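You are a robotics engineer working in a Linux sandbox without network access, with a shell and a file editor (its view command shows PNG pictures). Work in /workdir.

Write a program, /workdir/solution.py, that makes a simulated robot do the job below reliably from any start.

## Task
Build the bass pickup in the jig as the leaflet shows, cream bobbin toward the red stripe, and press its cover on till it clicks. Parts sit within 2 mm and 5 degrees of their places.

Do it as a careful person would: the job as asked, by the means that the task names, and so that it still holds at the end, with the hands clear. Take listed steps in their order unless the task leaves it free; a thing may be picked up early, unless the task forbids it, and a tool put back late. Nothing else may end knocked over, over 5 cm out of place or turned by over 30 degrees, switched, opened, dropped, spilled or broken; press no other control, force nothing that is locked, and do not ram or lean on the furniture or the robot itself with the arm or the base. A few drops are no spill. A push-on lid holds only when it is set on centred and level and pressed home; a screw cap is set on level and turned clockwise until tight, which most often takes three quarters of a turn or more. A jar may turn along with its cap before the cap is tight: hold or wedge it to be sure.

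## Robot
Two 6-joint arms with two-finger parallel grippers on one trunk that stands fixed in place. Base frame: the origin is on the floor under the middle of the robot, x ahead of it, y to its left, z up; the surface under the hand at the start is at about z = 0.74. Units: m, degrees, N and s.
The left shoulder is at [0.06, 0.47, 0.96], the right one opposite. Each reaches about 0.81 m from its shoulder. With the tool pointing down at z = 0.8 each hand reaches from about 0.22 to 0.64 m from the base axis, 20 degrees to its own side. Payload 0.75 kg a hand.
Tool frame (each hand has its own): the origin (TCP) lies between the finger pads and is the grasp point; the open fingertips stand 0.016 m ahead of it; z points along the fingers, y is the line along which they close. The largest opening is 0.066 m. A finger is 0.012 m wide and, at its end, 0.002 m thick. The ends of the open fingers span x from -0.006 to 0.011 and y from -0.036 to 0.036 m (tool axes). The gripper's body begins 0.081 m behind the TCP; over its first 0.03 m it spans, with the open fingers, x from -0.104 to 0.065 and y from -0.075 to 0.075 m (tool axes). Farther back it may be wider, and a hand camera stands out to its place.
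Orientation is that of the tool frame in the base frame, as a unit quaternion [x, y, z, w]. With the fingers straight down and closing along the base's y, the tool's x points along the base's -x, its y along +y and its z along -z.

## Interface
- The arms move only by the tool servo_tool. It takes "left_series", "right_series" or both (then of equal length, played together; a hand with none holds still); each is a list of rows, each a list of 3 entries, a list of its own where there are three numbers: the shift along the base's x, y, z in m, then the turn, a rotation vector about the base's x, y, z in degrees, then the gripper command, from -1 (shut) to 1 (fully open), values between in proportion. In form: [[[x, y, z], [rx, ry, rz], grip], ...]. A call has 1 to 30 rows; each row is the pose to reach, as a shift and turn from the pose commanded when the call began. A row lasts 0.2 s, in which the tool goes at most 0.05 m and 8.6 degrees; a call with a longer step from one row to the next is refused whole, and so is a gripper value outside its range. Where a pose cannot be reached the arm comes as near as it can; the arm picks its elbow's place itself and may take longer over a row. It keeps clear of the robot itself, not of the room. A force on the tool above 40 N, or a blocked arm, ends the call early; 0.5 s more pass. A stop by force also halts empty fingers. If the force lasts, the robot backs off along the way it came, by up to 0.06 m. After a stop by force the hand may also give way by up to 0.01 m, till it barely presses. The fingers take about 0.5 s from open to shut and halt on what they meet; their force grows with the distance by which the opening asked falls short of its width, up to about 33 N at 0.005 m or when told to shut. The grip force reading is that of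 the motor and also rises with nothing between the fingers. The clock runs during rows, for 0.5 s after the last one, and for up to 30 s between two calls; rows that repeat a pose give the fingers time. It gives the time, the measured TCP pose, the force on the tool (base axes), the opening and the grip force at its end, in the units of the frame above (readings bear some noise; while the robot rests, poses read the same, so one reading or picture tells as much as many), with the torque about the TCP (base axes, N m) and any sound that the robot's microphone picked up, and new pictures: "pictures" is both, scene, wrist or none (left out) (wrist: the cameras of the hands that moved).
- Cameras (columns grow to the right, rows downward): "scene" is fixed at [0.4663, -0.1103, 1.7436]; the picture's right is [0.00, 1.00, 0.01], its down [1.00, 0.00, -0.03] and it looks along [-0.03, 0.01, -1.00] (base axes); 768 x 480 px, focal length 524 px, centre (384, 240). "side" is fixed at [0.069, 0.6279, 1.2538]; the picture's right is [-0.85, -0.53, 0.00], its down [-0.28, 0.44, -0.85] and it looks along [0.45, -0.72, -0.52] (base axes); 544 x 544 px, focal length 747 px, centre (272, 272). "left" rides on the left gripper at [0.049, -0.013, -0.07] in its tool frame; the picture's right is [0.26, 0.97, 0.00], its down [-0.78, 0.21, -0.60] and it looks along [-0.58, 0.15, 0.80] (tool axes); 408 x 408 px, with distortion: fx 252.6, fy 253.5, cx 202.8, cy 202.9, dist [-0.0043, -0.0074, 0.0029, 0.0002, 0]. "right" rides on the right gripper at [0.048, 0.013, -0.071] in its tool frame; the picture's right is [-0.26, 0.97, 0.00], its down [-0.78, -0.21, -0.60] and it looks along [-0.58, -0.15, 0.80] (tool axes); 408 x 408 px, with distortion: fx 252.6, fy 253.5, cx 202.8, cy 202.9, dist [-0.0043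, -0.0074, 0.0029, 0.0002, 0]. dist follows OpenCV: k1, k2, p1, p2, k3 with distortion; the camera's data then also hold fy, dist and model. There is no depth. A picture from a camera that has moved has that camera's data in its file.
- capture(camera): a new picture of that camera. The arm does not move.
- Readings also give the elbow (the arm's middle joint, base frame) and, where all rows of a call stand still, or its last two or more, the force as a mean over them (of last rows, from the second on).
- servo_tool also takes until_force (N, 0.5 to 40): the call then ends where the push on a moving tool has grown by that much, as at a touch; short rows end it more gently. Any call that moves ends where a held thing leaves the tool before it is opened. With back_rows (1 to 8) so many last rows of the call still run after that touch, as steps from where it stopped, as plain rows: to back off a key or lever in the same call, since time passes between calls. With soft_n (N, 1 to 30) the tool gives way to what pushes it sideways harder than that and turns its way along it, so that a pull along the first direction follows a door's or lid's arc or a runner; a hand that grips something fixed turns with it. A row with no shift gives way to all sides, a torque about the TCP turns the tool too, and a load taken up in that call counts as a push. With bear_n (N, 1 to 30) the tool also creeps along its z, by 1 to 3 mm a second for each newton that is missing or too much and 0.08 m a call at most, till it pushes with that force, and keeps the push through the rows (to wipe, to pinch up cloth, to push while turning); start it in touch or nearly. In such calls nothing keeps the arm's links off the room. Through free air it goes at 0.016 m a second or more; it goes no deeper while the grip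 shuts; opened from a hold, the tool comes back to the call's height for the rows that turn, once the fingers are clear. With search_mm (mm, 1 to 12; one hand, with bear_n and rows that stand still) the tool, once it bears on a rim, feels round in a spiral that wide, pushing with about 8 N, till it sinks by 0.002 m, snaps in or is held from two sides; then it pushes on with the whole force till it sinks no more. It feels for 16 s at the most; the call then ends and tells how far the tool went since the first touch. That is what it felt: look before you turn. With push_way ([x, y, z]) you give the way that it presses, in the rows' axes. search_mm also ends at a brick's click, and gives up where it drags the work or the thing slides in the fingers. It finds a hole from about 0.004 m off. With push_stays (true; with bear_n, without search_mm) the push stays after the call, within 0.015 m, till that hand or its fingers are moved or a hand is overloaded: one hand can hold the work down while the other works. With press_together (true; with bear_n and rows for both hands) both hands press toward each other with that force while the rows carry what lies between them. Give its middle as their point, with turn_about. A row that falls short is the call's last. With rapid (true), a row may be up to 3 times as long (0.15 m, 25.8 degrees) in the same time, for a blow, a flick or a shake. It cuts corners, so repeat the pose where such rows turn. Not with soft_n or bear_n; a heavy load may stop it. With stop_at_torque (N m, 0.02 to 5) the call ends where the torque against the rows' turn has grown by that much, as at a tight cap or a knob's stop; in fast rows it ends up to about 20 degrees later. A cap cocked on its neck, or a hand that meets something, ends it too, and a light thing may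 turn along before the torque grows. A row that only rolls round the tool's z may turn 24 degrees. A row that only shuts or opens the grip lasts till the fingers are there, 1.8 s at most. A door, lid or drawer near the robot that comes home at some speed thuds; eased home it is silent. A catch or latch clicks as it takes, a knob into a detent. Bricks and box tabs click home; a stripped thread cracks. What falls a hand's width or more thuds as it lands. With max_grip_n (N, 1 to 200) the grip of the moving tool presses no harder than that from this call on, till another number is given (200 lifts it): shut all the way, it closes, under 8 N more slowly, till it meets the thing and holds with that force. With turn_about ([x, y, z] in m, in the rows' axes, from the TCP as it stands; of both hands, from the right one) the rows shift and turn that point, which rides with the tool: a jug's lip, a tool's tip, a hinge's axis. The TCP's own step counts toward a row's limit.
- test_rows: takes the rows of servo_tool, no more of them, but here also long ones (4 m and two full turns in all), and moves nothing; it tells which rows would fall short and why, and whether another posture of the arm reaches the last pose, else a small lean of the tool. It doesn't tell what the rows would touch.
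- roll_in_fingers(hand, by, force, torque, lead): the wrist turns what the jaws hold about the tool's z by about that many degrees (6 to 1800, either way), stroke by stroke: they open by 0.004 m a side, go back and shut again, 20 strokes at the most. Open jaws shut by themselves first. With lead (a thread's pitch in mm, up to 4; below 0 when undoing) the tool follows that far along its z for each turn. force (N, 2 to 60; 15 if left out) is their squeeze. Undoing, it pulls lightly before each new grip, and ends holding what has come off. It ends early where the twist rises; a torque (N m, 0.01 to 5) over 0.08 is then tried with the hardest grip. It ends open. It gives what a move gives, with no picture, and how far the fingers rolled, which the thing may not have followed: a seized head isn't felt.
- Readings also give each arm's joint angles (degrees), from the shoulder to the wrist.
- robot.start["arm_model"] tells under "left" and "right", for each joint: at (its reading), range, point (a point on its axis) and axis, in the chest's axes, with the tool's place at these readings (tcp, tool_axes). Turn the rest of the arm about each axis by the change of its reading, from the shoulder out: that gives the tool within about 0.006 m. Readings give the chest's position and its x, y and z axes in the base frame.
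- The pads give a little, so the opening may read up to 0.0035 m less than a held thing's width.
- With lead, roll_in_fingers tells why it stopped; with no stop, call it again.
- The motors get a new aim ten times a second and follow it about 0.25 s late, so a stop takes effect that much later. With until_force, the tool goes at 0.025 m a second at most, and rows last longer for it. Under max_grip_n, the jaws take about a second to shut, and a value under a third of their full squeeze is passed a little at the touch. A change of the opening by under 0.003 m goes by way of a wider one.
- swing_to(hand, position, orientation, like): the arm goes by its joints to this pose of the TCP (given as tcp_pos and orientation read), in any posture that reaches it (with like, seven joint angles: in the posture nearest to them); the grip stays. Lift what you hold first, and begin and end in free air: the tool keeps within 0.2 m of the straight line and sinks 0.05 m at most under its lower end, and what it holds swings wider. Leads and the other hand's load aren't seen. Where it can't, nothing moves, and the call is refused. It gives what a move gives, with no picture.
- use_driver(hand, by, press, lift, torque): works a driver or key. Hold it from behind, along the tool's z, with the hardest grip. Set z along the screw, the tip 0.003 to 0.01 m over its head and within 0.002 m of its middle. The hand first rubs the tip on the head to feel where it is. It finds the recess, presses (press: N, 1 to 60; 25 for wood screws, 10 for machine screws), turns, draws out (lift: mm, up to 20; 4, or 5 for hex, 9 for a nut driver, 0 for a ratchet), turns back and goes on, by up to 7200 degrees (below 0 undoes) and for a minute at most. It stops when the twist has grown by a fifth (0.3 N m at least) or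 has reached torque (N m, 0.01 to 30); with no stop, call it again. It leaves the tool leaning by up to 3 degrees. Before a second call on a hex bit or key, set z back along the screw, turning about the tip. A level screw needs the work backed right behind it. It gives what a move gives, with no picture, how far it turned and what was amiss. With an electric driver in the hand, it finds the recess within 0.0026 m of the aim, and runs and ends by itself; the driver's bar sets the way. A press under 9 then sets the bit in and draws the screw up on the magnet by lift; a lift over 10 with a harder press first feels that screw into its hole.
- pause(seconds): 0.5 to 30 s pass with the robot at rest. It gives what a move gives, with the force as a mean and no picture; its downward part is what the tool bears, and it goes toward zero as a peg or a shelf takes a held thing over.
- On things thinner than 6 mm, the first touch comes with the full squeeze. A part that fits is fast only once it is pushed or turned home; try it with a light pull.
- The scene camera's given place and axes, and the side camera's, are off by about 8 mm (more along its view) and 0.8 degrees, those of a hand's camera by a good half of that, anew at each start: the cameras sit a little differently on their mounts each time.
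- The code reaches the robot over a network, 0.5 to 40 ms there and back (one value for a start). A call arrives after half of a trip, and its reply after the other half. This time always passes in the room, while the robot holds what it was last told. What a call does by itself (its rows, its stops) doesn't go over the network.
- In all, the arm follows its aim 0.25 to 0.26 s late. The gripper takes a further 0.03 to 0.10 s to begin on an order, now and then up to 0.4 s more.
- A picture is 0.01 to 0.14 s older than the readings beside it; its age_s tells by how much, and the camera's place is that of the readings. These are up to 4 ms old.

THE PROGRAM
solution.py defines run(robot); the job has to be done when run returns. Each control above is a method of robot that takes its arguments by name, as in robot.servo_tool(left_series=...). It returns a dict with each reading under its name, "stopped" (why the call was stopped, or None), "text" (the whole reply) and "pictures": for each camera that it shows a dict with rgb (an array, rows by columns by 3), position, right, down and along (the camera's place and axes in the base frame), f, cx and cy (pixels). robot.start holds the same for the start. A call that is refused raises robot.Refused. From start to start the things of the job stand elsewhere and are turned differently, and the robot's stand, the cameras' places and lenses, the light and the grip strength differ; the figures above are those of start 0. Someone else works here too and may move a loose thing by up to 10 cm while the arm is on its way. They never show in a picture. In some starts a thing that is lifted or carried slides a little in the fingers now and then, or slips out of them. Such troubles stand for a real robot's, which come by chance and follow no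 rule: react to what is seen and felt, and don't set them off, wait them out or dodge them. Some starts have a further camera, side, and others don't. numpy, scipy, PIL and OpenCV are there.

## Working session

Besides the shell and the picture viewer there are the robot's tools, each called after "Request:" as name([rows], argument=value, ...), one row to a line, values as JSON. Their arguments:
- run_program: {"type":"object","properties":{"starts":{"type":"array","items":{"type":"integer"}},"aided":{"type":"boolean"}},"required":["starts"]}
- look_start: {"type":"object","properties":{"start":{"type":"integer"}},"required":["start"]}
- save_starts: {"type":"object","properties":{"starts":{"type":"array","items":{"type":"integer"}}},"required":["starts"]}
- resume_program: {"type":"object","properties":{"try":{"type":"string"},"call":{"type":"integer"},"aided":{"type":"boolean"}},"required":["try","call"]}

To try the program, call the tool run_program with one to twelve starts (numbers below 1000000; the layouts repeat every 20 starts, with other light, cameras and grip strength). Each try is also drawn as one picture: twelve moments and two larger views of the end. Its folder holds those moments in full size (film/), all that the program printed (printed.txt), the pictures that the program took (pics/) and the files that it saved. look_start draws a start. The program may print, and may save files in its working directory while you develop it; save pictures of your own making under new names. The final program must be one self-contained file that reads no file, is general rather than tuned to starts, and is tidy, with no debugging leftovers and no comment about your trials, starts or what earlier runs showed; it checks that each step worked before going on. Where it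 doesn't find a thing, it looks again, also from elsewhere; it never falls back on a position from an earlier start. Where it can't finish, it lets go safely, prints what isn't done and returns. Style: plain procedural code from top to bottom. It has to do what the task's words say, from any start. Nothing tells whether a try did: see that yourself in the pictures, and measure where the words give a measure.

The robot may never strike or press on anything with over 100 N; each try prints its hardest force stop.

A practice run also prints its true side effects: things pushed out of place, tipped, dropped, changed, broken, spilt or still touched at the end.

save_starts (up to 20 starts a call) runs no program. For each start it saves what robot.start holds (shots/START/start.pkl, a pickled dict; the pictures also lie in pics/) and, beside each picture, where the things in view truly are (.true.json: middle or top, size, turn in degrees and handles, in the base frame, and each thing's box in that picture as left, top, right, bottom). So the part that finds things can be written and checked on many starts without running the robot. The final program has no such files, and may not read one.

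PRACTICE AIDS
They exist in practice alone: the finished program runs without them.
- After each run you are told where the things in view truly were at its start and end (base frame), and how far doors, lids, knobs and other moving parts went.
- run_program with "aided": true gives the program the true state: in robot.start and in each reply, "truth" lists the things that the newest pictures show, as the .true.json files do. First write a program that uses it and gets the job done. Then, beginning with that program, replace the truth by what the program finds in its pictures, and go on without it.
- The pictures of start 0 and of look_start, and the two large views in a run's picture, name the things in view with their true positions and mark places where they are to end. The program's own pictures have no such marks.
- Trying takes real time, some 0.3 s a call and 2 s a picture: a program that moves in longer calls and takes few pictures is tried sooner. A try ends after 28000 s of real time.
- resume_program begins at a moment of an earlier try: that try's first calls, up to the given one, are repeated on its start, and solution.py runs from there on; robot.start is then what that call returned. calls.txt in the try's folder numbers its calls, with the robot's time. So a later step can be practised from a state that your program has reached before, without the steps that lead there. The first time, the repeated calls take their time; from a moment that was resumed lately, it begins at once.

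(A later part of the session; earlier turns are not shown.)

```bash
cd /workdir && cat src/a_geom.py src/b_arm.py src/c_shapes.py
```

```text
"""Builds the bass pickup in its jig and presses the cover on.

The hand cameras find the things and measure them, by fitting edge models. The same models calibrate
the arms, whose readings are off by some degrees. Lengths are in mm and angles in degrees, except at
the robot's interface. A pose is a 4 x 4 matrix; a thing's origin is the middle of its underside.
"""
from types import SimpleNamespace

import cv2
import numpy as np
from scipy.optimize import least_squares, linprog
from scipy.spatial.transform import Rotation

inv = np.linalg.inv
norm = np.linalg.norm


# ---------------------------------------------------------------- poses

def shift(x=0.0, y=0.0, z=0.0):
    M = np.eye(4)
    M[:3, 3] = x, y, z
    return M


def spin(axis, angle):
    """Turn about the x (0), y (1) or z (2) axis."""
    M = np.eye(4)
    a, b = (axis + 1) % 3, (axis + 2) % 3
    M[a, a] = M[b, b] = np.cos(np.radians(angle))
    M[b, a] = np.sin(np.radians(angle))
    M[a, b] = -M[b, a]
    return M


def flat(x, y, z, yaw=0.0):
    return shift(x, y, z) @ spin(2, yaw)


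def yaw_of(M):
    return np.degrees(np.arctan2(M[1, 0], M[0, 0]))


def tilt_of(M):
    return np.degrees(np.arccos(np.clip(M[2, 2], -1, 1)))


def from_six(six):
    M = shift(*six[:3])
    M[:3, :3] = cv2.Rodrigues(np.radians(np.asarray(six[3:6], float)))[0]
    return M


def to_six(M):
    return np.r_[M[:3, 3], Rotation.from_matrix(M[:3, :3]).as_rotvec(degrees=True)]


def gap(goal, now):
    """Shift and turn, in base axes, that lead from one pose to another."""
    return np.r_[goal[:3, 3] - now[:3, 3], to_six(goal @ inv(now))[3:]]


def moved(M, six):
    """The pose shifted, and turned about its own origin, in base axes."""
    return shift(*M[:3, 3]) @ from_six(six) @ shift(*-M[:3, 3]) @ M


def apply(M, points):
    return np.asarray(points) @ M[:3, :3].T + M[:3, 3]


# ---------------------------------------------------------------- the arms' geometry

SIDE = {"right": 1, "left": -1}
UPPER_ARM, ELBOW_BEND, FOREARM, HAND = 305.85, 11.227, 300.0, 199.7
JOINT_AXES = (2, 1, 1, 2, 1, 2)
LINKS = (shift(), shift(59.55, 0, 300), shift(z=FOREARM), shift(), shift(), shift(z=HAND))
JOINT_LOW = np.array([-170, -100, 27, -170, 12, -171])
JOINT_HIGH = np.array([170, 67, 170, 170, 122, 171])


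def shoulder(hand):
    return np.array([60.0, -470.0 * SIDE[hand], 960.0])


def mirrored(hand, joints):
    return np.multiply(joints, (SIDE[hand], 1, 1, SIDE[hand], 1, SIDE[hand]))


def link_frames(hand, joints):
    """The frame after each joint and, last, the tool's. Joints turn the same way in both arms."""
    frames, M = [], shift(*shoulder(hand))
    for axis, angle, link in zip(JOINT_AXES, joints, LINKS):
        frames.append(M @ spin(axis, angle))
        M = frames[-1] @ link
    return frames + [M]


def joints_for(hand, tool):
    """Joint angles for a tool pose; beyond reach the elbow comes out straight."""
    wrist = tool[:3, 3] - HAND * tool[:3, 2] - shoulder(hand)
    span = min(norm(wrist), UPPER_ARM + FOREARM - 1e-6)
    heading = np.degrees(np.arctan2(wrist[1], wrist[0]))
    bend = np.degrees(np.arccos((span ** 2 - UPPER_ARM ** 2 - FOREARM ** 2) / (2 * UPPER_ARM * FOREARM)))
    lean = np.degrees(np.arccos(wrist[2] / norm(wrist))
                      - np.arccos((span ** 2 + UPPER_ARM ** 2 - FOREARM ** 2) / (2 * UPPER_ARM * span)))
    M = spin(1, -lean - bend) @ spin(2, -heading) @ tool
    rolls = np.degrees([np.arctan2(M[1, 2], M[0, 2]), np.arctan2(M[2, 1], -M[2, 0])])
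    return np.array([heading, lean - ELBOW_BEND, bend + ELBOW_BEND, rolls[0], tilt_of(M), rolls[1]])


# ---------------------------------------------------------------- what the things look like

TABLE = 740.0
JIG_TOP = 18.0
RAIL_TOP = 14.0
POLE_PITCH = 16.85
HOLDER_PITCH = 32.0
LEAFLET_WIDTH = 426.0

# An edge sample holds its place, its direction (inside to the left), its tone (weights of red, green
# and blue by which the inside exceeds the outside), the slopes of view at which it shows, and how
# far rounding and gleam may displace it.
ALWAYS, FACING, AVERTED = (-np.inf, np.inf), (0, np.inf), (-np.inf, 0)
LIGHT, DARK, RED, WHITE, GREEN = (0, 1, 0), (-0.3, -0.7, 0), (0.7, -1, 0), (-0.3, 0, 1), (-1, 0.8, 0)
CREAM, BLACK, FERRITE, COPPER = (0, 0.7, 0.3), (-1, -0.1, 0.9), (-0.3, -0.8, 0.9), (1, -0.3, -0.7)
SILVER, GOLD, WARM, ANY_TONE = (-1, 0, 1.05), (-0.7, 1.5, -0.7), (1, 0, -1), (0, 0, 0)


def line(start, end, tone, when=ALWAYS, pitch=3.0, trim=1.0):
    way = np.subtract(end, start)
    length = norm(way)
    steps = np.linspace(trim, length - trim, max(2, int(length / pitch)))[:, None]
    return np.c_[start + steps * way / length, np.tile([*way / length, *tone, *when, 0.1], (len(steps), 1))]


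def oblong(x, y, z, length, width, tone, when=ALWAYS, pitch=3.0, trim=1.0):
    """Four lines: the -x end, the -y side, the +x end and the +y side."""
    corners = [(x + a * length / 2, y + b * width / 2, z) for a, b in ((-1, -1), (1, -1), (1, 1), (-1, 1))]
    return [line(corners[i - 1], corners[i], tone, when, pitch, trim) for i in range(4)]


def arc(x, y, z, diameter, tone, count=12, start=0, end=360, when=ALWAYS):
    a = np.radians(start + (np.arange(count) + 0.5) / count * (end - start))
    return np.c_[x + np.cos(a) * diameter / 2, y + np.sin(a) * diameter / 2, z + 0 * a,
                 -np.sin(a), np.cos(a), 0 * a, np.tile([*tone, *when, 0.1], (count, 1))]


def block_edges(x, y, low, high, length, width, tone, pitch=3.0, trim=1.0):
    """The outline of a block against what lies under it."""
    return (oblong(x, y, high, length, width, tone, AVERTED, pitch, trim)
            + oblong(x, y, low, length, width, tone, FACING, pitch, trim))


def jig_edges():
    edges = oblong(0, 0, 17, 168.3, 88.7, LIGHT, pitch=5, trim=4)[:3]
    edges += oblong(0, 40.05, JIG_TOP, 99.9, 9, RED, trim=2)[:3]
    edges += [line((x, 44.35, 17), (x - 34, 44.35, 17), LIGHT, pitch=5, trim=4) for x in (84, -50)]
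    for end in (-1, 1):
        edges += block_edges(55.2 * end, 0, JIG_TOP, 21.8, 5.25, 39.7, WHITE, trim=1.8)
        for y in (-28.7, 28.7):
            edges += block_edges(39.9 * end, y, JIG_TOP, 21.8, 19.8, 5.3, WHITE, trim=1.8)
    return edges


def holder_edges():
    holes = [arc(HOLDER_PITCH * i, y, 12, 10.6, DARK, 10) for i in range(-2, 3) for y in (-18, 18)]
    return oblong(0, 0, 12, 166, 72, LIGHT, pitch=5, trim=3) + holes


def rack_edges():
    return oblong(0, 0, 6, 180, 80, LIGHT) + oblong(0, 30, 14, 180, 8, LIGHT) + oblong(0, -30, 14, 180, 8, LIGHT)


def plate_edges():
    edges = oblong(0, 0, 0, 102.1, 49.15, GREEN, FACING) + oblong(0, 0, 1.8, 102.1, 49.15, GREEN, AVERTED)[1::2]
    edges += oblong(0, 0, 1.8, 102.1, 49.15, GREEN, (-0.33, 0))[::2] + oblong(0, 0, 7.9, 97.2, 44, GREEN, (-9, -0.45))[::2]
    comb = [(39.8, 20.7), (44.5, 20.7), (44.5, 15.9), (39.8, 15.9), (39.8, 6.33), (44.5, 6.33)]
    comb += [(x, -y) for x, y in comb[::-1]]
    for end in (-1, 1):
        corners = [(end * x, end * y, 7.9) for x, y in comb]
        edges += [line(a, b, LIGHT, pitch=2.5, trim=1.3) for a, b in zip(corners, corners[1:])]
    return edges


def bobbin_edges(width, tone, hole_tone):
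    edges = oblong(0, 0, 12.5, 95, width, tone, trim=6)
    edges += [arc(POLE_PITCH * i, 0, 12.5, 9.95, hole_tone) for i in range(-2, 3)]
    edges += [arc(x, 0, 12.5, 3.5, hole_tone, 6) for x in (-43.1, 43.1)]
    for i, (a, b) in enumerate(((1, 1), (-1, 1), (-1, -1), (1, -1))):
        edges.append(arc(41.5 * a, b * (width / 2 - 6), 12.5, 12, tone, 4, 90 * i, 90 * i + 90))
    return edges


def strip_edges(length, width, height, tone):
    """A side that faces the camera may be lit or shaded, so its lower edge is the less sure."""
    edges = (block_edges(0, 0, 0, height, length, width, tone, 2)[1::2]
             + block_edges(0, 0, 0, height, length, width, tone, width / 5.5)[::2])
    for side in edges[2:4]:
        side[:, 11] = 0.6
    return edges


def coil_edges(flange_tone):
    """A bobbin that lies on its side."""
    return (oblong(0, 0, 21, 84, 8.5, COPPER)[1::2] + oblong(0, 0, 16, 92, 8.5, COPPER, pitch=1.5)[::2]
            + oblong(0, 0, 21.4, 86, 12.5, flange_tone)[1::2])


def cover_edges():
    return oblong(0, 0, 20, 101.5, 48.5, (-0.5, 0, 1)) + oblong(0, 0, 20, 92.5, 39.7, (0.3, 0, -1))


def make_shape(size, edges, patches, solids=None, grip_height=0.0, is_round=False):
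    """Patches are (colour, x, y, length, width, rim) as seen from above; solids are (x, y, length, width, height)."""
    edges = np.vstack(edges)
    edges[:, 11] += 0.4 * is_round
    return SimpleNamespace(size=np.array(size, float), edges=edges, patches=patches, round=is_round,
                           solids=solids or [(0, 0, *size)], grip_height=grip_height)


SHAPES = {
    "jig": make_shape((170, 90, JIG_TOP), jig_edges(), [("wood", 0, 0, 168, 88, 0), ("red", 0, 41, 100, 9, 0)],
                      [(0, 0, 170, 90, JIG_TOP), (-55, 0, 5, 40, 21.8), (55, 0, 5, 40, 21.8)]
                      + [(x, y, 20, 5, 21.8) for x in (-40, 40) for y in (-28.7, 28.7)]),
    "holder": make_shape((166, 72, 12), holder_edges(), [("wood", 0, 0, 166, 72, 0)]),
    "rack": make_shape((180, 80, 10), rack_edges(), [("shaded wood", 0, 0, 178, 78, 0)],
                       [(0, 0, 180, 80, 6), (0, 30, 180, 8, 14), (0, -30, 180, 8, 14)]),
    "base plate": make_shape((102, 49, 7.9), plate_edges(), [("green", 0, 0, 102, 49, 0)],
                             [(0, 0, 102, 49, 1.8), (-46.6, 0, 4.2, 44, 7.9), (46.6, 0, 4.2, 44, 7.9)]
                             + [(x, y, 8.8, 9.6, 7.9) for x in (-44.2, 44.2) for y in (-11.1, 11.1)]),
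    "ferrite bar": make_shape((88, 12, 6), strip_edges(87.5, 11.7, 6, FERRITE), [("grey", 0, 0, 88, 12, 0)]),
    "spacer": make_shape((88, 3.8, 6), strip_edges(87.3, 3.15, 6, WHITE), [("white", 0, 0, 88, 4, 0)]),
    "cream bobbin": make_shape((96, 21.5, 12.5), bobbin_edges(21.3, CREAM, DARK),
                               [("cream", 0, 0, 94, 21, 0)], grip_height=9.0),
    "black bobbin": make_shape((96, 21.5, 12.5), bobbin_edges(21.45, BLACK, (0.5, -0.5, -1)),
                               [("grey", 0, 0, 94, 21, 0)], grip_height=5.0),
    "cover": make_shape((102, 49, 20), cover_edges(), [("metal", 0, 0, 102, 49, 5)], grip_height=9.0),
    "silver pole": make_shape((9.4, 9.4, 23), [arc(0, 0, 23.1, 8.7, SILVER, 30)], [], grip_height=13.0,
                              is_round=True),
    "gold pole": make_shape((9.4, 9.4, 23), [arc(0, 0, 23.1, 8.7, GOLD, 30)], [], grip_height=13.0,
                            is_round=True),
}

# The parts that can come to rest on their sides.
LYING = {
    "ferrite bar": make_shape((88, 6, 12), strip_edges(87.5, 5.7, 12, FERRITE), [("grey", 0, 0, 88, 7, 0)], grip_height=4.5),
    "spacer": make_shape((88, 6, 3.8), strip_edges(87.3, 5.35, 3.8, WHITE), [("white", 0, 0, 88, 6, 0)]),
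    "cream bobbin": make_shape((96, 12.5, 21.5), coil_edges(CREAM), [("copper", 0, 0, 88, 8, 0)], grip_height=12.0),
    "black bobbin": make_shape((96, 12.5, 21.5), coil_edges(BLACK), [("copper", 0, 0, 88, 8, 0)], grip_height=12.0),
    "silver pole": make_shape((23.5, 9.5, 9.5), oblong(0, 0, 6, 23.5, 8.5, (-0.7, 0.5, 0.5), pitch=1.5), [], grip_height=0.3),
    "gold pole": make_shape((23.5, 9.5, 9.5), oblong(0, 0, 6, 23.5, 9.0, (0, 0.7, -0.7), pitch=1.5), [], grip_height=0.3),
}
POLE_RINGS = make_shape((9.5, 9.5, 23.5), [arc(0, 0, 23.5, 7.7, ANY_TONE, 30), arc(0, 0, 22.7, 9.4, ANY_TONE, 18)], [])

# Against the other parts, other edges stand out than against the table.
SHAPES_IN_JIG = {
    **SHAPES,
    "silver pole": make_shape((9.5, 9.5, 23.5), [arc(0, 0, 22.6, 9, LIGHT, 30)], [], is_round=True),
    "gold pole": make_shape((9.5, 9.5, 23.5), [arc(0, 0, 23.3, 9, WARM, 30, when=AVERTED),
                                               arc(0, 0, 19, 9.7, WARM, 30, when=FACING)], [], is_round=True),
    "ferrite bar": make_shape((88, 12, 6), oblong(0, 0, 6, 87.5, 11.3, (0.8, -1.3, 1), pitch=2), []),
    "black bobbin": make_shape((96, 21.5, 12.5), bobbin_edges(21.45, ANY_TONE, (0.5, -0.5, -1)), []),
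}


def finger_shape(opening):
    edges = []
    for side in (1, -1):
        outline = [(x, side * (opening / 2 + y), z) for x, y, z in (
            (15.7, 17.5, -20), (8.45, 2, 15.9), (8.45, 0.05, 15.9), (-1.4, 0.05, 15.9), (-18.2, 4.73, -30))][::side]
        edges += [line(a, b, DARK, pitch=2, trim=0.7) for a, b in zip(outline, outline[1:])]
    return make_shape((0, 0, 0), edges, [])


def finger_hulls(opening):
    """Corners, in the tool's frame, of the four convex bodies that make up the fingers."""
    blade = [(8.5, 0, 16), (8.5, 2, 16), (-1.4, 0, 16), (-1.4, 2, 16), (21, 6, -45), (21, 28.5, -45),
             (-36, 9.5, -78), (-36, 42, -78)]
    root = [(x, y, z) for x, z in ((24, -43), (31.5, -50), (35, -64), (-20, -64)) for y in (6.5, 36)]
    return [(np.array(body) + (0, opening / 2, 0)) * (1, side, 1) for body in (blade, root) for side in (1, -1)]


def box_corners(x, y, length, width, height):
    return np.array([(x + a * length, y + b * width, z) for a in (-0.5, 0.5) for b in (-0.5, 0.5) for z in (0, height)])
```

```bash
cd /workdir && cat src/d_vision.py src/e_survey.py
```

```text
# ---------------------------------------------------------------- fitting edge models to pictures

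def make_view(picture):
    """A picture made ready for measuring. Edges are measured in linear light, where blur doesn't shift them."""
    rgb = np.asarray(picture["rgb"], np.float32)
    image, light = (cv2.GaussianBlur(layer, (0, 0), 0.7) for layer in (rgb, 255 * (rgb / 255) ** 2.2))
    return SimpleNamespace(lens=picture, image=image, light=light, hidden=np.zeros(rgb.shape[:2], np.uint8))


def pixels(view, points):
    """Where points, given in the camera's frame, show in the picture."""
    lens = view.lens
    depth = np.maximum(points[..., 2], 1.0)
    x, y = points[..., 0] / depth, points[..., 1] / depth
    if lens.get("dist") is not None:
        k1, k2, p1, p2, k3 = lens["dist"]
        r = np.minimum(x * x + y * y, 3)
        s = 1 + r * (k1 + r * (k2 + r * k3))
        x, y = (x * s + 2 * p1 * x * y + p2 * (r + 2 * x * x),
                y * s + p1 * (r + 2 * y * y) + 2 * p2 * x * y)
    return np.stack([lens["f"] * x + lens["cx"], lens.get("fy", lens["f"]) * y + lens["cy"]], -1) - 0.5


def sample(image, uv):
    grid = uv.astype(np.float32)
    return cv2.remap(image, grid, None, cv2.INTER_LINEAR, borderMode=cv2.BORDER_REPLICATE)


def in_sight(view, uv):
    rows, columns = view.hidden.shape
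    u, v = np.rint(uv[..., 0]).astype(int), np.rint(uv[..., 1]).astype(int)
    inside = (u > 3) & (u < columns - 4) & (v > 3) & (v < rows - 4)
    return inside & (view.hidden[v * inside, u * inside] == 0)


def behind(view, hulls, margin=4):
    """The view with all hidden that these convex bodies (corners in the camera's frame) cover."""
    hidden = view.hidden.copy()
    for corners in hulls:
        outline = cv2.convexHull(np.rint(np.clip(pixels(view, corners), -9000, 9000)).astype(np.int32))
        cv2.fillConvexPoly(hidden, outline, 1)
        cv2.polylines(hidden, [outline], True, 1, 2 * margin)
    return SimpleNamespace(**{**vars(view), "hidden": hidden})


def showing_edges(shape, M):
    """The edge samples of a shape that show, at pose M in the camera's frame."""
    edges = shape.edges
    ray = inv(M)[:3, 3] - edges[:, :3]
    slope = (ray[:, 0] * edges[:, 4] - ray[:, 1] * edges[:, 3]) / np.maximum(ray[:, 2], 1)
    return edges[(slope >= edges[:, 9]) & (slope < edges[:, 10])]


def edge_pixels(view, edges, M):
    """The samples' places in the picture and their outward normals."""
    uv = pixels(view, apply(M, edges[:, :3]))
    along = pixels(view, apply(M, edges[:, :3] + 0.1 * edges[:, 3:6])) - uv
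    return uv, np.c_[-along[:, 1], along[:, 0]] / (norm(along, axis=1)[:, None] + 1e-9)


def seek_edges(view, edges, M, reach):
    """Looks across each sample for a step of its tone: where, which way, whether seen, how strong."""
    uv, normal = edge_pixels(view, edges, M)
    steps = np.arange(-reach - 1, reach + 1.01, 0.5)
    across = uv[:, None] + steps[None, :, None] * normal[:, None]
    along = np.c_[-normal[:, 1], normal[:, 0]][:, None]
    profile = sum(sample(view.light, across + k * along) for k in (-1.5, -0.5, 0.5, 1.5)) / 4
    level = cv2.blur(profile, (13, 1), borderType=cv2.BORDER_REPLICATE)[:, 1:-1] + 6
    each, offset = np.arange(len(uv)), np.zeros(len(uv))
    for window in (reach, 1.0):
        change, tone = (profile[:, :-2] - profile[:, 2:]) / level, edges[:, None, 6:9]
        fall = np.where(tone.any(2), (change * tone).sum(2), 0.4 * norm(change, axis=2))
        before, at, after = fall[:, :-2], fall[:, 1:-1], fall[:, 2:]
        peaks = at * (at >= before) * (at > after)
        best = each, np.argmax(peaks * np.exp(-0.5 * ((steps[2:-2] - offset[:, None]) / window) ** 2), 1)
        offset = steps[2:-2][best[1]] + 0.25 * (before - after)[best] / np.minimum((before - 2 * at + after)[best], -1e-9)
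        level = np.broadcast_to(level, profile[:, 2:].shape)[each, best[1] + 1][:, None]
    seen = in_sight(view, uv)
    return uv + offset[:, None] * normal, normal, seen, peaks[best] * seen


def pixel_slopes(view, points, normal, M):
    """How far the points move along their normals for each small shift and turn of the shape."""
    motions = [np.tile(axis, (len(points), 1)) for axis in np.eye(3)]
    motions += [np.radians(np.cross(axis, points)) for axis in np.eye(3)]
    change = pixels(view, apply(M, points + 0.01 * np.array(motions))) - pixels(view, apply(M, points))
    return (change * normal).sum(2).T / 0.01


def fit(view, shape, guess, doubt, reaches=(6, 4, 2.5, 2.5), start=(0,) * 6):
    """Fits a shape's pose in the camera's frame. Doubt is how far off the guess may be, in its own axes.

    A seventh unknown takes up the pixels by which bright things seem to swell.
    """
    prior, values = np.diag(1 / np.square([*doubt, 0.5])), np.r_[start, 0.0]
    result = SimpleNamespace(pose=guess @ from_six(values))
    for reach in reaches:
        edges = showing_edges(shape, result.pose)
        spots, normal, seen, strength = seek_edges(view, edges, result.pose, reach)
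        found = strength > 0.045
        edges, spots, normal = edges[found], spots[found], normal[found]
        swell = np.sign(edges[:, 6:9].sum(1))
        slopes = np.c_[pixel_slopes(view, edges[:, :3], normal, result.pose), swell]
        noise = 0.5 + edges[:, 11] * view.lens["f"] / norm(guess[:3, 3])
        for spread in (reach, reach / 2, reach / 4, reach / 6, reach / 6):
            miss = ((spots - pixels(view, apply(result.pose, edges[:, :3]))) * normal).sum(1) - swell * values[6]
            weighted = slopes.T / (1 + (miss / np.maximum(spread, noise)) ** 2) ** 2 / noise ** 2
            weight = weighted @ slopes + prior
            values = values + np.linalg.solve(weight, weighted @ miss - prior @ values)
            result.pose = guess @ from_six(values)
    met = strength[found][abs(miss) < noise + 0.2]
    result.seen, result.found, result.off, result.spread = seen.sum(), len(met), values[:6], inv(weight)[:6, :6]
    result.share, result.merit = len(met) / (result.seen + 3), np.tanh(met / 0.15).sum() / (result.seen + 3)
    result.swell = values[6]  #DBG
    return result


def merit(match):
    return match.merit


def sweep(view, shape, guess, radius, yaws=(0,)):
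    """The pose, in the plane of the guess and within the radius, at which the edges match best."""
    blurred = cv2.GaussianBlur(np.log(view.image + 25), (0, 0), 1.3)
    usable = np.pad(1 - view.hidden[1:-1, 1:-1], 1)[..., None]
    rise_u, rise_v = (cv2.Sobel(blurred, -1, a, 1 - a) / 8 * usable for a in (1, 0))
    ticks = np.linspace(-radius, radius, 2 * min(int(radius * view.lens["f"] / norm(guess[:3, 3]) / 2), 30) + 3)
    offsets = np.array([(x, y, 0) for x in ticks for y in ticks])
    best, best_score = guess, -np.inf
    for yaw in yaws:
        M = guess @ spin(2, yaw)
        edges = showing_edges(shape, M)
        normal = edge_pixels(view, edges, M)[1]
        uv = pixels(view, apply(M, offsets[:, None] + edges[:, :3]))
        rise = ((sample(rise_u, uv) * normal[:, :1] + sample(rise_v, uv) * normal[:, 1:]) * edges[:, 6:9]).sum(2)
        score = np.tanh(-rise / 0.05).mean(1)
        if score.max() > best_score:
            best, best_score = M @ shift(*offsets[score.argmax()]), score.max()
    return best


# ---------------------------------------------------------------- finding things anywhere on the table

MAP_STEP = 2.0
MAP = np.stack(np.meshgrid(np.arange(230, 750, MAP_STEP), np.arange(-580, 540, MAP_STEP), indexing="ij"), -1)

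# Ranges of (brightness, green over red, blue over green), as logarithms against the table's colour.
COLOURS = {
    "table": ((-0.9, -0.07, -0.09), (0.25, 0.08, 0.09)),
    "wood": ((0.15, -0.03, -0.3), (0.8, 0.16, -0.06)),
    "shaded wood": ((-0.5, 0.08, -0.3), (0.8, 0.15, 0.0)),
    "red": ((-1.2, -2.0, -0.3), (0.4, -0.5, 0.6)),
    "copper": ((-1.0, -0.6, -0.9), (0.8, -0.04, -0.22)),
    "green": ((-1.2, 0.55, -0.3), (0.1, 1.2, 0.1)),
    "grey": ((-1.6, 0.14, 0.1), (-0.1, 0.4, 0.45)),
    "white": ((0.3, 0.12, 0.06), (1.4, 0.4, 0.4)),
    "cream": ((0.5, 0.15, -0.08), (1.3, 0.35, 0.12)),
    "metal": ((0.15, 0.12, 0.1), (1.5, 0.45, 0.45)),
    "paper": ((0.2, 0.08, -0.05), (1.5, 0.45, 0.45)),
}


def top_view(views, height):
    """The views blended into a map from above, true at this height over the table, and what of it is in sight."""
    total, weights = np.zeros((*MAP.shape[:2], 3)), np.zeros(MAP.shape[:2])
    for view in views:
        aside = norm(MAP - view.pose[:2, 3], axis=2) / (view.pose[2, 3] - TABLE)
        uv = np.zeros(MAP.shape)
        uv[aside < 1.3] = pixels(view, apply(inv(view.pose), np.insert(MAP[aside < 1.3], 2, TABLE + height, 1)))
        seen = in_sight(view, uv)
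        logs = np.log(sample(view.image, uv) + 10)
        brown = seen & (abs(logs[..., 0] - logs[..., 1] - 0.3) < 0.15) & (MAP[..., 0] > 280)
        if brown.sum() > 300:
            weight = seen * np.exp(-(aside / 0.55) ** 2)
            total += (logs - np.median(logs[brown], 0)) * weight[..., None]
            weights += weight
    logs = total / (weights[..., None] + 1e-9)
    return np.dstack([logs.mean(2), logs[..., 1] - logs[..., 0], logs[..., 2] - logs[..., 1]]), weights > 0


def colour_map(top, colour):
    (low, high), (tones, seen) = COLOURS[colour], top
    beyond = np.maximum(np.maximum(low - tones, tones - high), 0) / (0.2, 0.07, 0.07)
    return (np.clip(1 - norm(beyond, axis=2), 0, 1) * seen).astype(np.float32)


def outside(points, M, x, y, length, width):
    """How far points of the plane lie outside a rectangle; negative within it."""
    local = (points - M[:2, 3]) @ spin(2, yaw_of(M))[:2, :2] - (x, y)
    return np.maximum(abs(local[..., 0]) - length / 2, abs(local[..., 1]) - width / 2)


def peaks_of(scores, count, spacing):
    scores, found = scores.copy(), []
    for _ in range(count):
        index = np.unravel_index(scores.argmax(), scores.shape)
        found.append((index, scores[index]))
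        scores[norm(MAP - MAP[index], axis=2) < spacing] = -9
    return found


def patch_scores(shade, yaws, x, y, length, width, rim):
    """For each yaw and place: how far the shade fills a rectangle, or its rim, and not what is around it."""
    ticks = np.arange(-int(length * 0.3 + y / 2) - 6, int(length * 0.3 + y / 2) + 7) * MAP_STEP
    grid, scores = np.stack(np.meshgrid(ticks, ticks, indexing="ij"), -1), []
    for yaw in yaws:
        depth = outside(grid, spin(2, yaw), x, y, length, width)
        depth = np.maximum(depth, -rim - depth) if rim else depth
        within, around = depth < 0, (depth > 2.5) & (depth < 9)
        scores.append(cv2.filter2D(shade, -1, (within / within.sum() - 1.5 * around / around.sum()).astype(np.float32)))
    return np.array(scores)


def confirm(views, shape, pose):
    """The share of a shape's edges that the clearest views show near a pose, and the pose set right by them."""
    def clearness(view):
        M = inv(view.pose) @ pose
        return in_sight(view, pixels(view, apply(M, shape.edges[:, :3]))).mean() ** 2 / norm(M[:3, 3])

    shares = []
    for view in sorted(views, key=clearness, reverse=True)[:3]:
        guess, doubt = inv(view.pose) @ pose, (1, 1, 0.1, 0.1, 0.1, 0.5) if shares else (3, 3, 0.1, 0.1, 0.1, 4)
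        if shape is SHAPES["rack"] and not shares:
            guess = sweep(view, shape, guess, 20)
        match = fit(view, shape, guess, doubt, (4, 3, 2))
        if not shares or match.seen > len(shape.edges) / 4:
            pose = pose if shares else view.pose @ match.pose
            shares.append(match.share)
    return np.mean(shares), pose


def spot_parts(views, kind, shape, floor, free):
    """The best places for a kind of thing, by its colours and edges, at this height in the free part of the map."""
    yaws = np.arange(0, 360, 6) if kind == "jig" else np.arange(0, 180, 3 if shape.size[1] < 10 else 5)
    top, spotted = top_view(views, floor + shape.size[2]), []
    scores = np.mean([patch_scores(colour_map(top, colour), yaws, *patch) for colour, *patch in shape.patches], 0)
    for index, score in peaks_of(scores.max(0) * free, 3, 22):
        if score > 0.15:
            share, pose = confirm(views, shape, flat(*MAP[index], TABLE + floor, yaws[scores[:, index[0], index[1]].argmax()]))
            spotted.append(SimpleNamespace(kind=kind, shape=shape, pose=pose, state="loose", score=(score + share) / 2))
    return spotted


def spot_poles(views, kind, shape, floor, free):
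    """The best places for poles of a metal, by their gleam and edges, at this height in the free part of the map."""
    yaws, spotted = [0] if shape.round else np.arange(0, 180, 15), []
    tones, seen = top = top_view(views, floor + shape.size[2] - 1)
    bare = (np.maximum(colour_map(top, "table"), floor > 0) * free)[..., None]
    tones = tones - cv2.blur(tones * bare, (21, 21)) / (cv2.blur(bare, (21, 21))[..., None] + 0.01)
    gleam = tones[..., 0] + np.clip(tones[..., 1], -1, 0.2) + np.clip(-0.7 * tones[..., 2], 0, 0.4)
    shade = (np.clip(gleam / 0.3, 0, 1) * np.where(free, 1, 0.15) * seen).astype(np.float32)
    scores = patch_scores(shade, yaws, 0, 0, shape.size[0] - 3, 6, 0)
    for index, score in peaks_of(scores.max(0) * free, 18, 11):
        if score > 0 and (cv2.blur(tones, (5, 5))[index][2] < 0) == (kind == "gold pole"):
            share, pose = confirm(views, shape, flat(*MAP[index], TABLE + floor, yaws[scores[:, index[0], index[1]].argmax()]))
            spotted.append(SimpleNamespace(kind=kind, shape=shape, pose=pose, state="loose", score=(score + share) / 2))
    return spotted


def spot_leaflet(top):
    """The pose of the middle of the standing leaflet's foot."""
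    x, y = MAP[:, 0, 0], MAP[0, :, 1]
    paper = cv2.blur(colour_map(top, "paper"), (7, 1)) * (y > cell.sides[0]) * (y < cell.sides[1]) > 0.4
    behind_jig = x > things_of("jig")[0].pose[0, 3] + 55
    rows = [row for row in np.flatnonzero(behind_jig) if np.ptp(longest_run(paper[row])) > 140]
    if not rows:
        raise Trouble("the leaflet isn't in sight")
    band = paper[rows[0] - 3:rows[0] + 12]
    middle = y[np.convolve(band.sum(0), np.ones(int(LEAFLET_WIDTH / MAP_STEP)), "same").argmax()]
    feet, quarter = x[rows[0] - 3 + band.argmax(0)], LEAFLET_WIDTH / 4
    right, left = (np.median(feet[abs(y - middle - side * quarter) < quarter]) for side in (-1, 1))
    return flat((right + left) / 2 - 3, middle, TABLE, np.degrees((right - left) / (2 * quarter)))


def longest_run(row):
    """Where, in y, the longest run of set cells in a row of the map begins and ends."""
    bounds = np.flatnonzero(np.diff(np.r_[0, row, 0])).reshape(-1, 2)
    return MAP[0, 0, 1] + MAP_STEP * max(bounds, key=np.ptp, default=np.zeros(2))


def spot_surroundings(views):
    """Finds the table's front and sides, the leaflet, and where parts can lie."""
    top = top_view(views, 0)
    x, y = MAP[..., 0], MAP[..., 1]
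    table = colour_map(top, "table") > 0.7
    cell.sides = longest_run((table & (x > 330) & (x < 590)).sum(0) > 12)
    cell.front = x[np.argmax(table.sum(1) > 0.7 * table.sum(1).max()), 0]
    cell.leaflet = spot_leaflet(top)
    back, aside, _ = np.moveaxis(apply(inv(cell.leaflet), np.insert(MAP, 2, TABLE, 2)), 2, 0)
    under_leaflet = (back > -6) & (abs(aside) < LEAFLET_WIDTH / 2 + 3 + 0.3 * back)
    cell.ground = (x > cell.front) & (y > cell.sides[0] + 6) & (y < 500) & ~under_leaflet
```

```bash
cd /workdir && cat src/f_motion.py
```

```text
# ---------------------------------------------------------------- moving the arms

cell = SimpleNamespace()

DOWN = spin(1, 180)
TIP = np.array([3.5, 0.0, 15.9])
WIDE = 66.0
TRAVEL_HEIGHT = TABLE + 85
CHEST_FRONT = 175.0

# A joint rests while its command leads it by REST_LEAD, give or take its SLACK.
REST_LEAD = np.array([0.0, -1.15, -0.4, 0.0, 0.0, 0.0])
SLACK = np.array([0.14, 1.15, 0.55, 0.16, 0.29, 0.22])


class Trouble(Exception):
    """A step went wrong."""


class Lost(Trouble):
    """A thing has to be looked for anew."""


def make_arm(hand):
    mount = {"right": (48.0, 12.8, -70.7, -25.63, -33.39, 100.81), "left": (48.0, -12.7, -71.6, -31.12, -23.96, 72.44)}
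    return SimpleNamespace(hand=hand, mount=from_six(mount[hand]), offsets=np.zeros(6), base=np.zeros(3),
                           bias=np.zeros(6), opening=WIDE, command=None, in_step=False, parked=False,
                           held=None, hold=None, span=None)


def true_pose(arm, joints):
    return shift(*arm.base) @ link_frames(arm.hand, joints + arm.offsets)[-1]


def read_joints(arm, tool):
    """What the joints read when the tool truly is at this pose."""
    return joints_for(arm.hand, shift(*-arm.base) @ tool) - arm.offsets


def tip_of(tool):
    return apply(tool, TIP)


def tip_gap(goal, tool):
    return gap(goal @ shift(*TIP), tool @ shift(*TIP))


def tip_slopes(hand, joints):
    """How the fingertips shift and turn for a degree of each joint."""
    frames = link_frames(hand, joints)
    axes = [frame[:3, axis] for frame, axis in zip(frames, JOINT_AXES)]
    return np.array([np.r_[np.radians(np.cross(axis, tip_of(frames[-1]) - frame[:3, 3])), axis]
                     for frame, axis in zip(frames, axes)]).T


def damped_solve(slopes, error, weights, damping):
    slopes, error = slopes * np.array(weights)[:, None], error * weights
    return np.linalg.solve(slopes.T @ slopes + np.eye(6) * damping, slopes.T @ error)


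def note_reply(reply):
    """Keeps a reply, and the joint angles that best agree with its coarse angles and its noisy tool pose."""
    cell.reply = reply
    cell.clicked |= any("heard" in line and ("snap" in line or "click" in line) for line in reply["text"].splitlines())
    for hand, arm in cell.arms.items():
        read = shift(*np.array(reply[hand + "_tcp_pos"]) * 1000)
        read[:3, :3] = Rotation.from_quat(reply[hand + "_orientation"]).as_matrix()
        coarse = mirrored(hand, np.delete(reply[hand + "_joint angles"], 2))
        arm.joints = coarse + damped_solve(tip_slopes(hand, coarse), tip_gap(read, link_frames(hand, coarse)[-1]), np.ones(6), 5)
        arm.tool = true_pose(arm, arm.joints)
        arm.width = reply[hand + "_width"] * 1000
    dbg_reply(reply)  #DBG


def lose_step(arm):
    """The robot's own command is no longer known: take it to be where the arm would rest."""
    arm.command, arm.in_step = link_frames(arm.hand, arm.joints + REST_LEAD)[-1], False


def play(arm, poses, **options):
    """Commands these poses (as the motors count), with rows between where a step is too long."""
    rows = [arm.command]
    for pose in poses:
        last, way = rows[-1], gap(pose, rows[-1])
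        count = int(max(norm(way[:3]) / 48, norm(way[3:]) / 8.3)) + 1
        rows += [moved(last, way * (i + 1) / count) for i in range(count)]
    for first in range(1, len(rows), 20):
        ways = [gap(row, arm.command) for row in rows[first:first + 20]]
        series = [[(way[:3] / 1000).tolist(), way[3:].tolist(), float(arm.opening / 33 - 1)] for way in ways]
        arm.command = rows[first:first + 20][-1]
        note_reply(cell.robot.servo_tool(**{arm.hand + "_series": series}, **options))
        if cell.reply["stopped"] or "out of reach" in cell.reply["text"]:
            lose_step(arm)
            raise Trouble(f"the {arm.hand} arm {(cell.reply['stopped'] or 'fell short').split(';')[0]}")


def set_opening(arm, opening, **options):
    arm.opening = min(opening, WIDE)
    play(arm, [arm.command], **options)


def regain_step(arm):
    """An absolute move, in free air, after which the robot's command is known again."""
    try:
        note_reply(cell.robot.swing_to(hand=arm.hand, position=(arm.command[:3, 3] / 1000).tolist(),
                                       orientation=Rotation.from_matrix(arm.command[:3, :3]).as_quat().tolist(),
                                       like=list(cell.reply[arm.hand + "_joint angles"])))
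        arm.in_step = True
    except cell.robot.Refused:
        arm.in_step = False
        dbg_print("swing refused")  #DBG


def glide(arm, stops, pace=40.0):
    """Goes through true tool poses without feedback, each joint led by its slack."""
    poses, joints, height = [], arm.joints, tip_of(arm.tool)[2]
    arm.bias *= 0.5
    for stop in stops:
        way = read_joints(arm, stop) - joints
        span = gap(stop, true_pose(arm, joints))
        count = int(max(norm(span[:3]) / pace, norm(span[3:]) / 7, abs(way).max() / 9)) + 1
        lead = REST_LEAD + arm.bias + SLACK * np.clip(way / 0.2, -1, 1)
        for share in np.arange(1, count + 1) / count:
            between = joints + share * way
            dip = height + share * (tip_of(stop)[2] - height) - tip_of(true_pose(arm, between))[2]
            poses.append(shift(z=max(dip, 0)) @ link_frames(arm.hand, between + lead)[-1])
        joints, height = joints + way, tip_of(stop)[2]
    dbg_glide(arm, stops)  #DBG
    play(arm, poses)


def drawn_back(tool, distance):
    """The pose moved as nearly upward as can be without sweeping the pads sideways."""
    way = (0, 0, 1) - tool[:3, 1] * tool[2, 1]
    return shift(*way / norm(way) * distance) @ tool


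def raised(tool, height=TRAVEL_HEIGHT):
    return shift(z=max(height - tip_of(tool)[2], 0)) @ tool


def hand_points(arm):
    """Points on a hand and on what it holds, in the tool's frame."""
    load = apply(arm.hold, box_corners(0, 0, *arm.held.shape.size)) if arm.held else finger_points(WIDE)
    return np.vstack([BODY, TIP, load])


def route(arm, stops):
    """The poses that the tool passes on its way through these stops."""
    joints = [arm.joints] + [read_joints(arm, stop) for stop in stops]
    return [true_pose(arm, between) for ends in zip(joints, joints[1:]) for between in np.linspace(*ends, 20)]


def detour(arm, goal):
    """Stops that take the hand up and back round the leaflet, if the way to a goal would come near it."""
    def rooms(way):
        return np.array([leaflet_room(true_pose(arm, joints), hand_points(arm)) for joints in way])

    way = np.linspace(*(read_joints(arm, raised(tool, TABLE + 40)) for tool in (arm.tool, goal)), 30)
    enough = min(20, *rooms(way[[0, -1]])) - 2
    tight = np.flatnonzero(rooms(way) < enough)
    if not len(tight):
        return []
    way = folded = way[tight[0] - 1:tight[-1] + 2]
    while rooms(folded).min() < enough and folded[:, 1].min() > 0:
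        folded = folded + (0, -2, 2, 0, 0, 0)
    dbg_print("detour", tight[[0, -1]], rooms(way).min().round(), (folded - way)[0, 2])  #DBG
    return [true_pose(arm, joints) for joints in (way[0], folded[0], folded[-1], way[-1])]


def carrying_height(arm, stops):
    """The height of the fingertips at which the hand and what it holds clear all that is on the way."""
    points = np.array([apply(tool, hand_points(arm)) - (0, 0, tip_of(tool)[2]) for tool in route(arm, stops)])
    others = [thing for thing in cell.things if thing is not arm.held]
    return TABLE + 15 + (np.maximum(heights_at(points, others, 35), 20) - points[..., 2]).max()


def travel(arm, goal):
    """Up, across and down to a pose, with the other arm out of the way."""
    for other in cell.arms.values():
        if other is not arm:
            park(other)
    arm.parked = False
    cross(arm, goal)


def cross(arm, goal):
    between = detour(arm, goal)
    height = carrying_height(arm, between + [goal]) if arm.held else TRAVEL_HEIGHT
    stops = [raised(arm.tool, height)] if tip_of(arm.tool)[2] < height - 3 else []
    if not arm.in_step:
        glide(arm, stops)
        regain_step(arm)
        stops = []
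    stops += [raised(stop, height) for stop in between]
    if tip_of(goal)[2] < height - 3:
        stops.append(raised(goal, height))
    glide(arm, [stop for stop in stops for _ in range(2)] + [goal])


def park(arm):
    if not arm.parked:
        side = SIDE[arm.hand]
        cross(arm, flat(255, -400 * side, TABLE + 240, 0) @ DOWN)
        arm.parked = True


def tip_error(arm, goal):
    return tip_gap(goal, arm.tool)


def steer(arm, goal, bear=None):
    """One step of feedback toward a true tool pose. With bear, the shoulder's command leads by that much instead.

    The large joints stick too much for small corrections, so the wrist makes those.
    """
    step, error = read_joints(arm, goal) - arm.joints, tip_error(arm, goal)
    if abs(step).max() < 2:
        stuck = abs(step[:3]) < (0.2, 0, 0.25 / np.sin(np.radians(arm.joints[2] - 5) / 2))
        stuck[1] = stuck[2] and bear is None and abs(error[2]) < 0.8
        step = 0.7 * damped_solve(tip_slopes(arm.hand, arm.joints + arm.offsets), error,
                                  (1, 1, 0.3, 0.5, 0.5, 0.7), 0.01 + np.r_[stuck * (30, 1e4, 1e4), 0, 0, 0])
    lead = REST_LEAD + arm.bias + SLACK * (0.7, 1, 1, 0.7, 0.7, 0.7) * np.clip(step / 0.15, -1, 1) + step
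    if bear is not None:
        lead[1] = bear
    before = arm.joints
    play(arm, [link_frames(arm.hand, before + lead)[-1]])
    lag = np.clip(before + step - arm.joints, -0.3, 0.3) * (1, 2 * (bear is None), 1, 1, 1, 1)
    arm.bias = np.clip(arm.bias + 0.3 * lag, -1.0, 1.0)
    dbg_steer(arm, goal, step, lead, before)  #DBG


def height_over(arm, goal):
    return -tip_error(arm, goal)[2]


def miss_of(arm, goal, half_length):
    """How far aside the fingertips, or the ends of what they hold, would end if the shoulder alone took them to the goal's height."""
    error, swing = tip_error(arm, goal), tip_slopes(arm.hand, arm.joints + arm.offsets)[:, 1]
    error = error - swing * error[2] / swing[2]
    return np.hypot(norm(error[:2]), np.radians(error[5]) * half_length)


def settle(arm, goal, within, heights, half_length=10.0, tries=14):
    """Steers in free air till the fingertips are lined up with the goal, and between two heights over it."""
    for _ in range(tries):
        level = heights[0] < height_over(arm, goal) < heights[1] and norm(tip_error(arm, goal)[3:5]) < 0.8 + within
        if level and miss_of(arm, goal, half_length) < within:
            return True
        swing = tip_slopes(arm.hand, arm.joints + arm.offsets)[:3, 1]
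        steer(arm, shift(*swing / swing[2] * np.mean(heights)) @ goal, REST_LEAD[1] if level else None)
    return False


def lower(arm, goal, bear=0.6):
    """Lets the fingertips sink to the goal's height or till they rest on something. Gives the height that is left."""
    lead = -0.35
    while height_over(arm, goal) > 0 and lead < bear + 0.2:
        height = height_over(arm, goal)
        steer(arm, shift(z=max(height - 1.5, 0)) @ goal, min(lead, bear))
        lead += 0.25 if height - height_over(arm, goal) < 0.4 else 0.01
    return height_over(arm, goal)


def wiggle(arm, frame):
    """Rubs the held thing lightly to and fro in the plane of a frame, so that it can drop into its place."""
    slopes, poses = tip_slopes(arm.hand, arm.joints + arm.offsets), []
    for i in range(1, 19):
        way = frame[:3, :3] @ (1.8 * np.sin(np.radians(20 * i)), 0.9 * np.sin(np.radians(80 * i)), 0)
        step = damped_solve(slopes, np.r_[way, 0, 0, 0.5 * np.sin(np.radians(50 * i))],
                            (1, 1, 0, 0, 0, 1), (1e4, 1e4, 1e4, 0.01, 0.01, 0.01))
        lead = REST_LEAD + arm.bias + step + 1.4 * SLACK * np.clip(step / 0.2, -1, 1)
        lead[1] = 0.25
        poses.append(link_frames(arm.hand, arm.joints + lead)[-1])
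    play(arm, poses)
```

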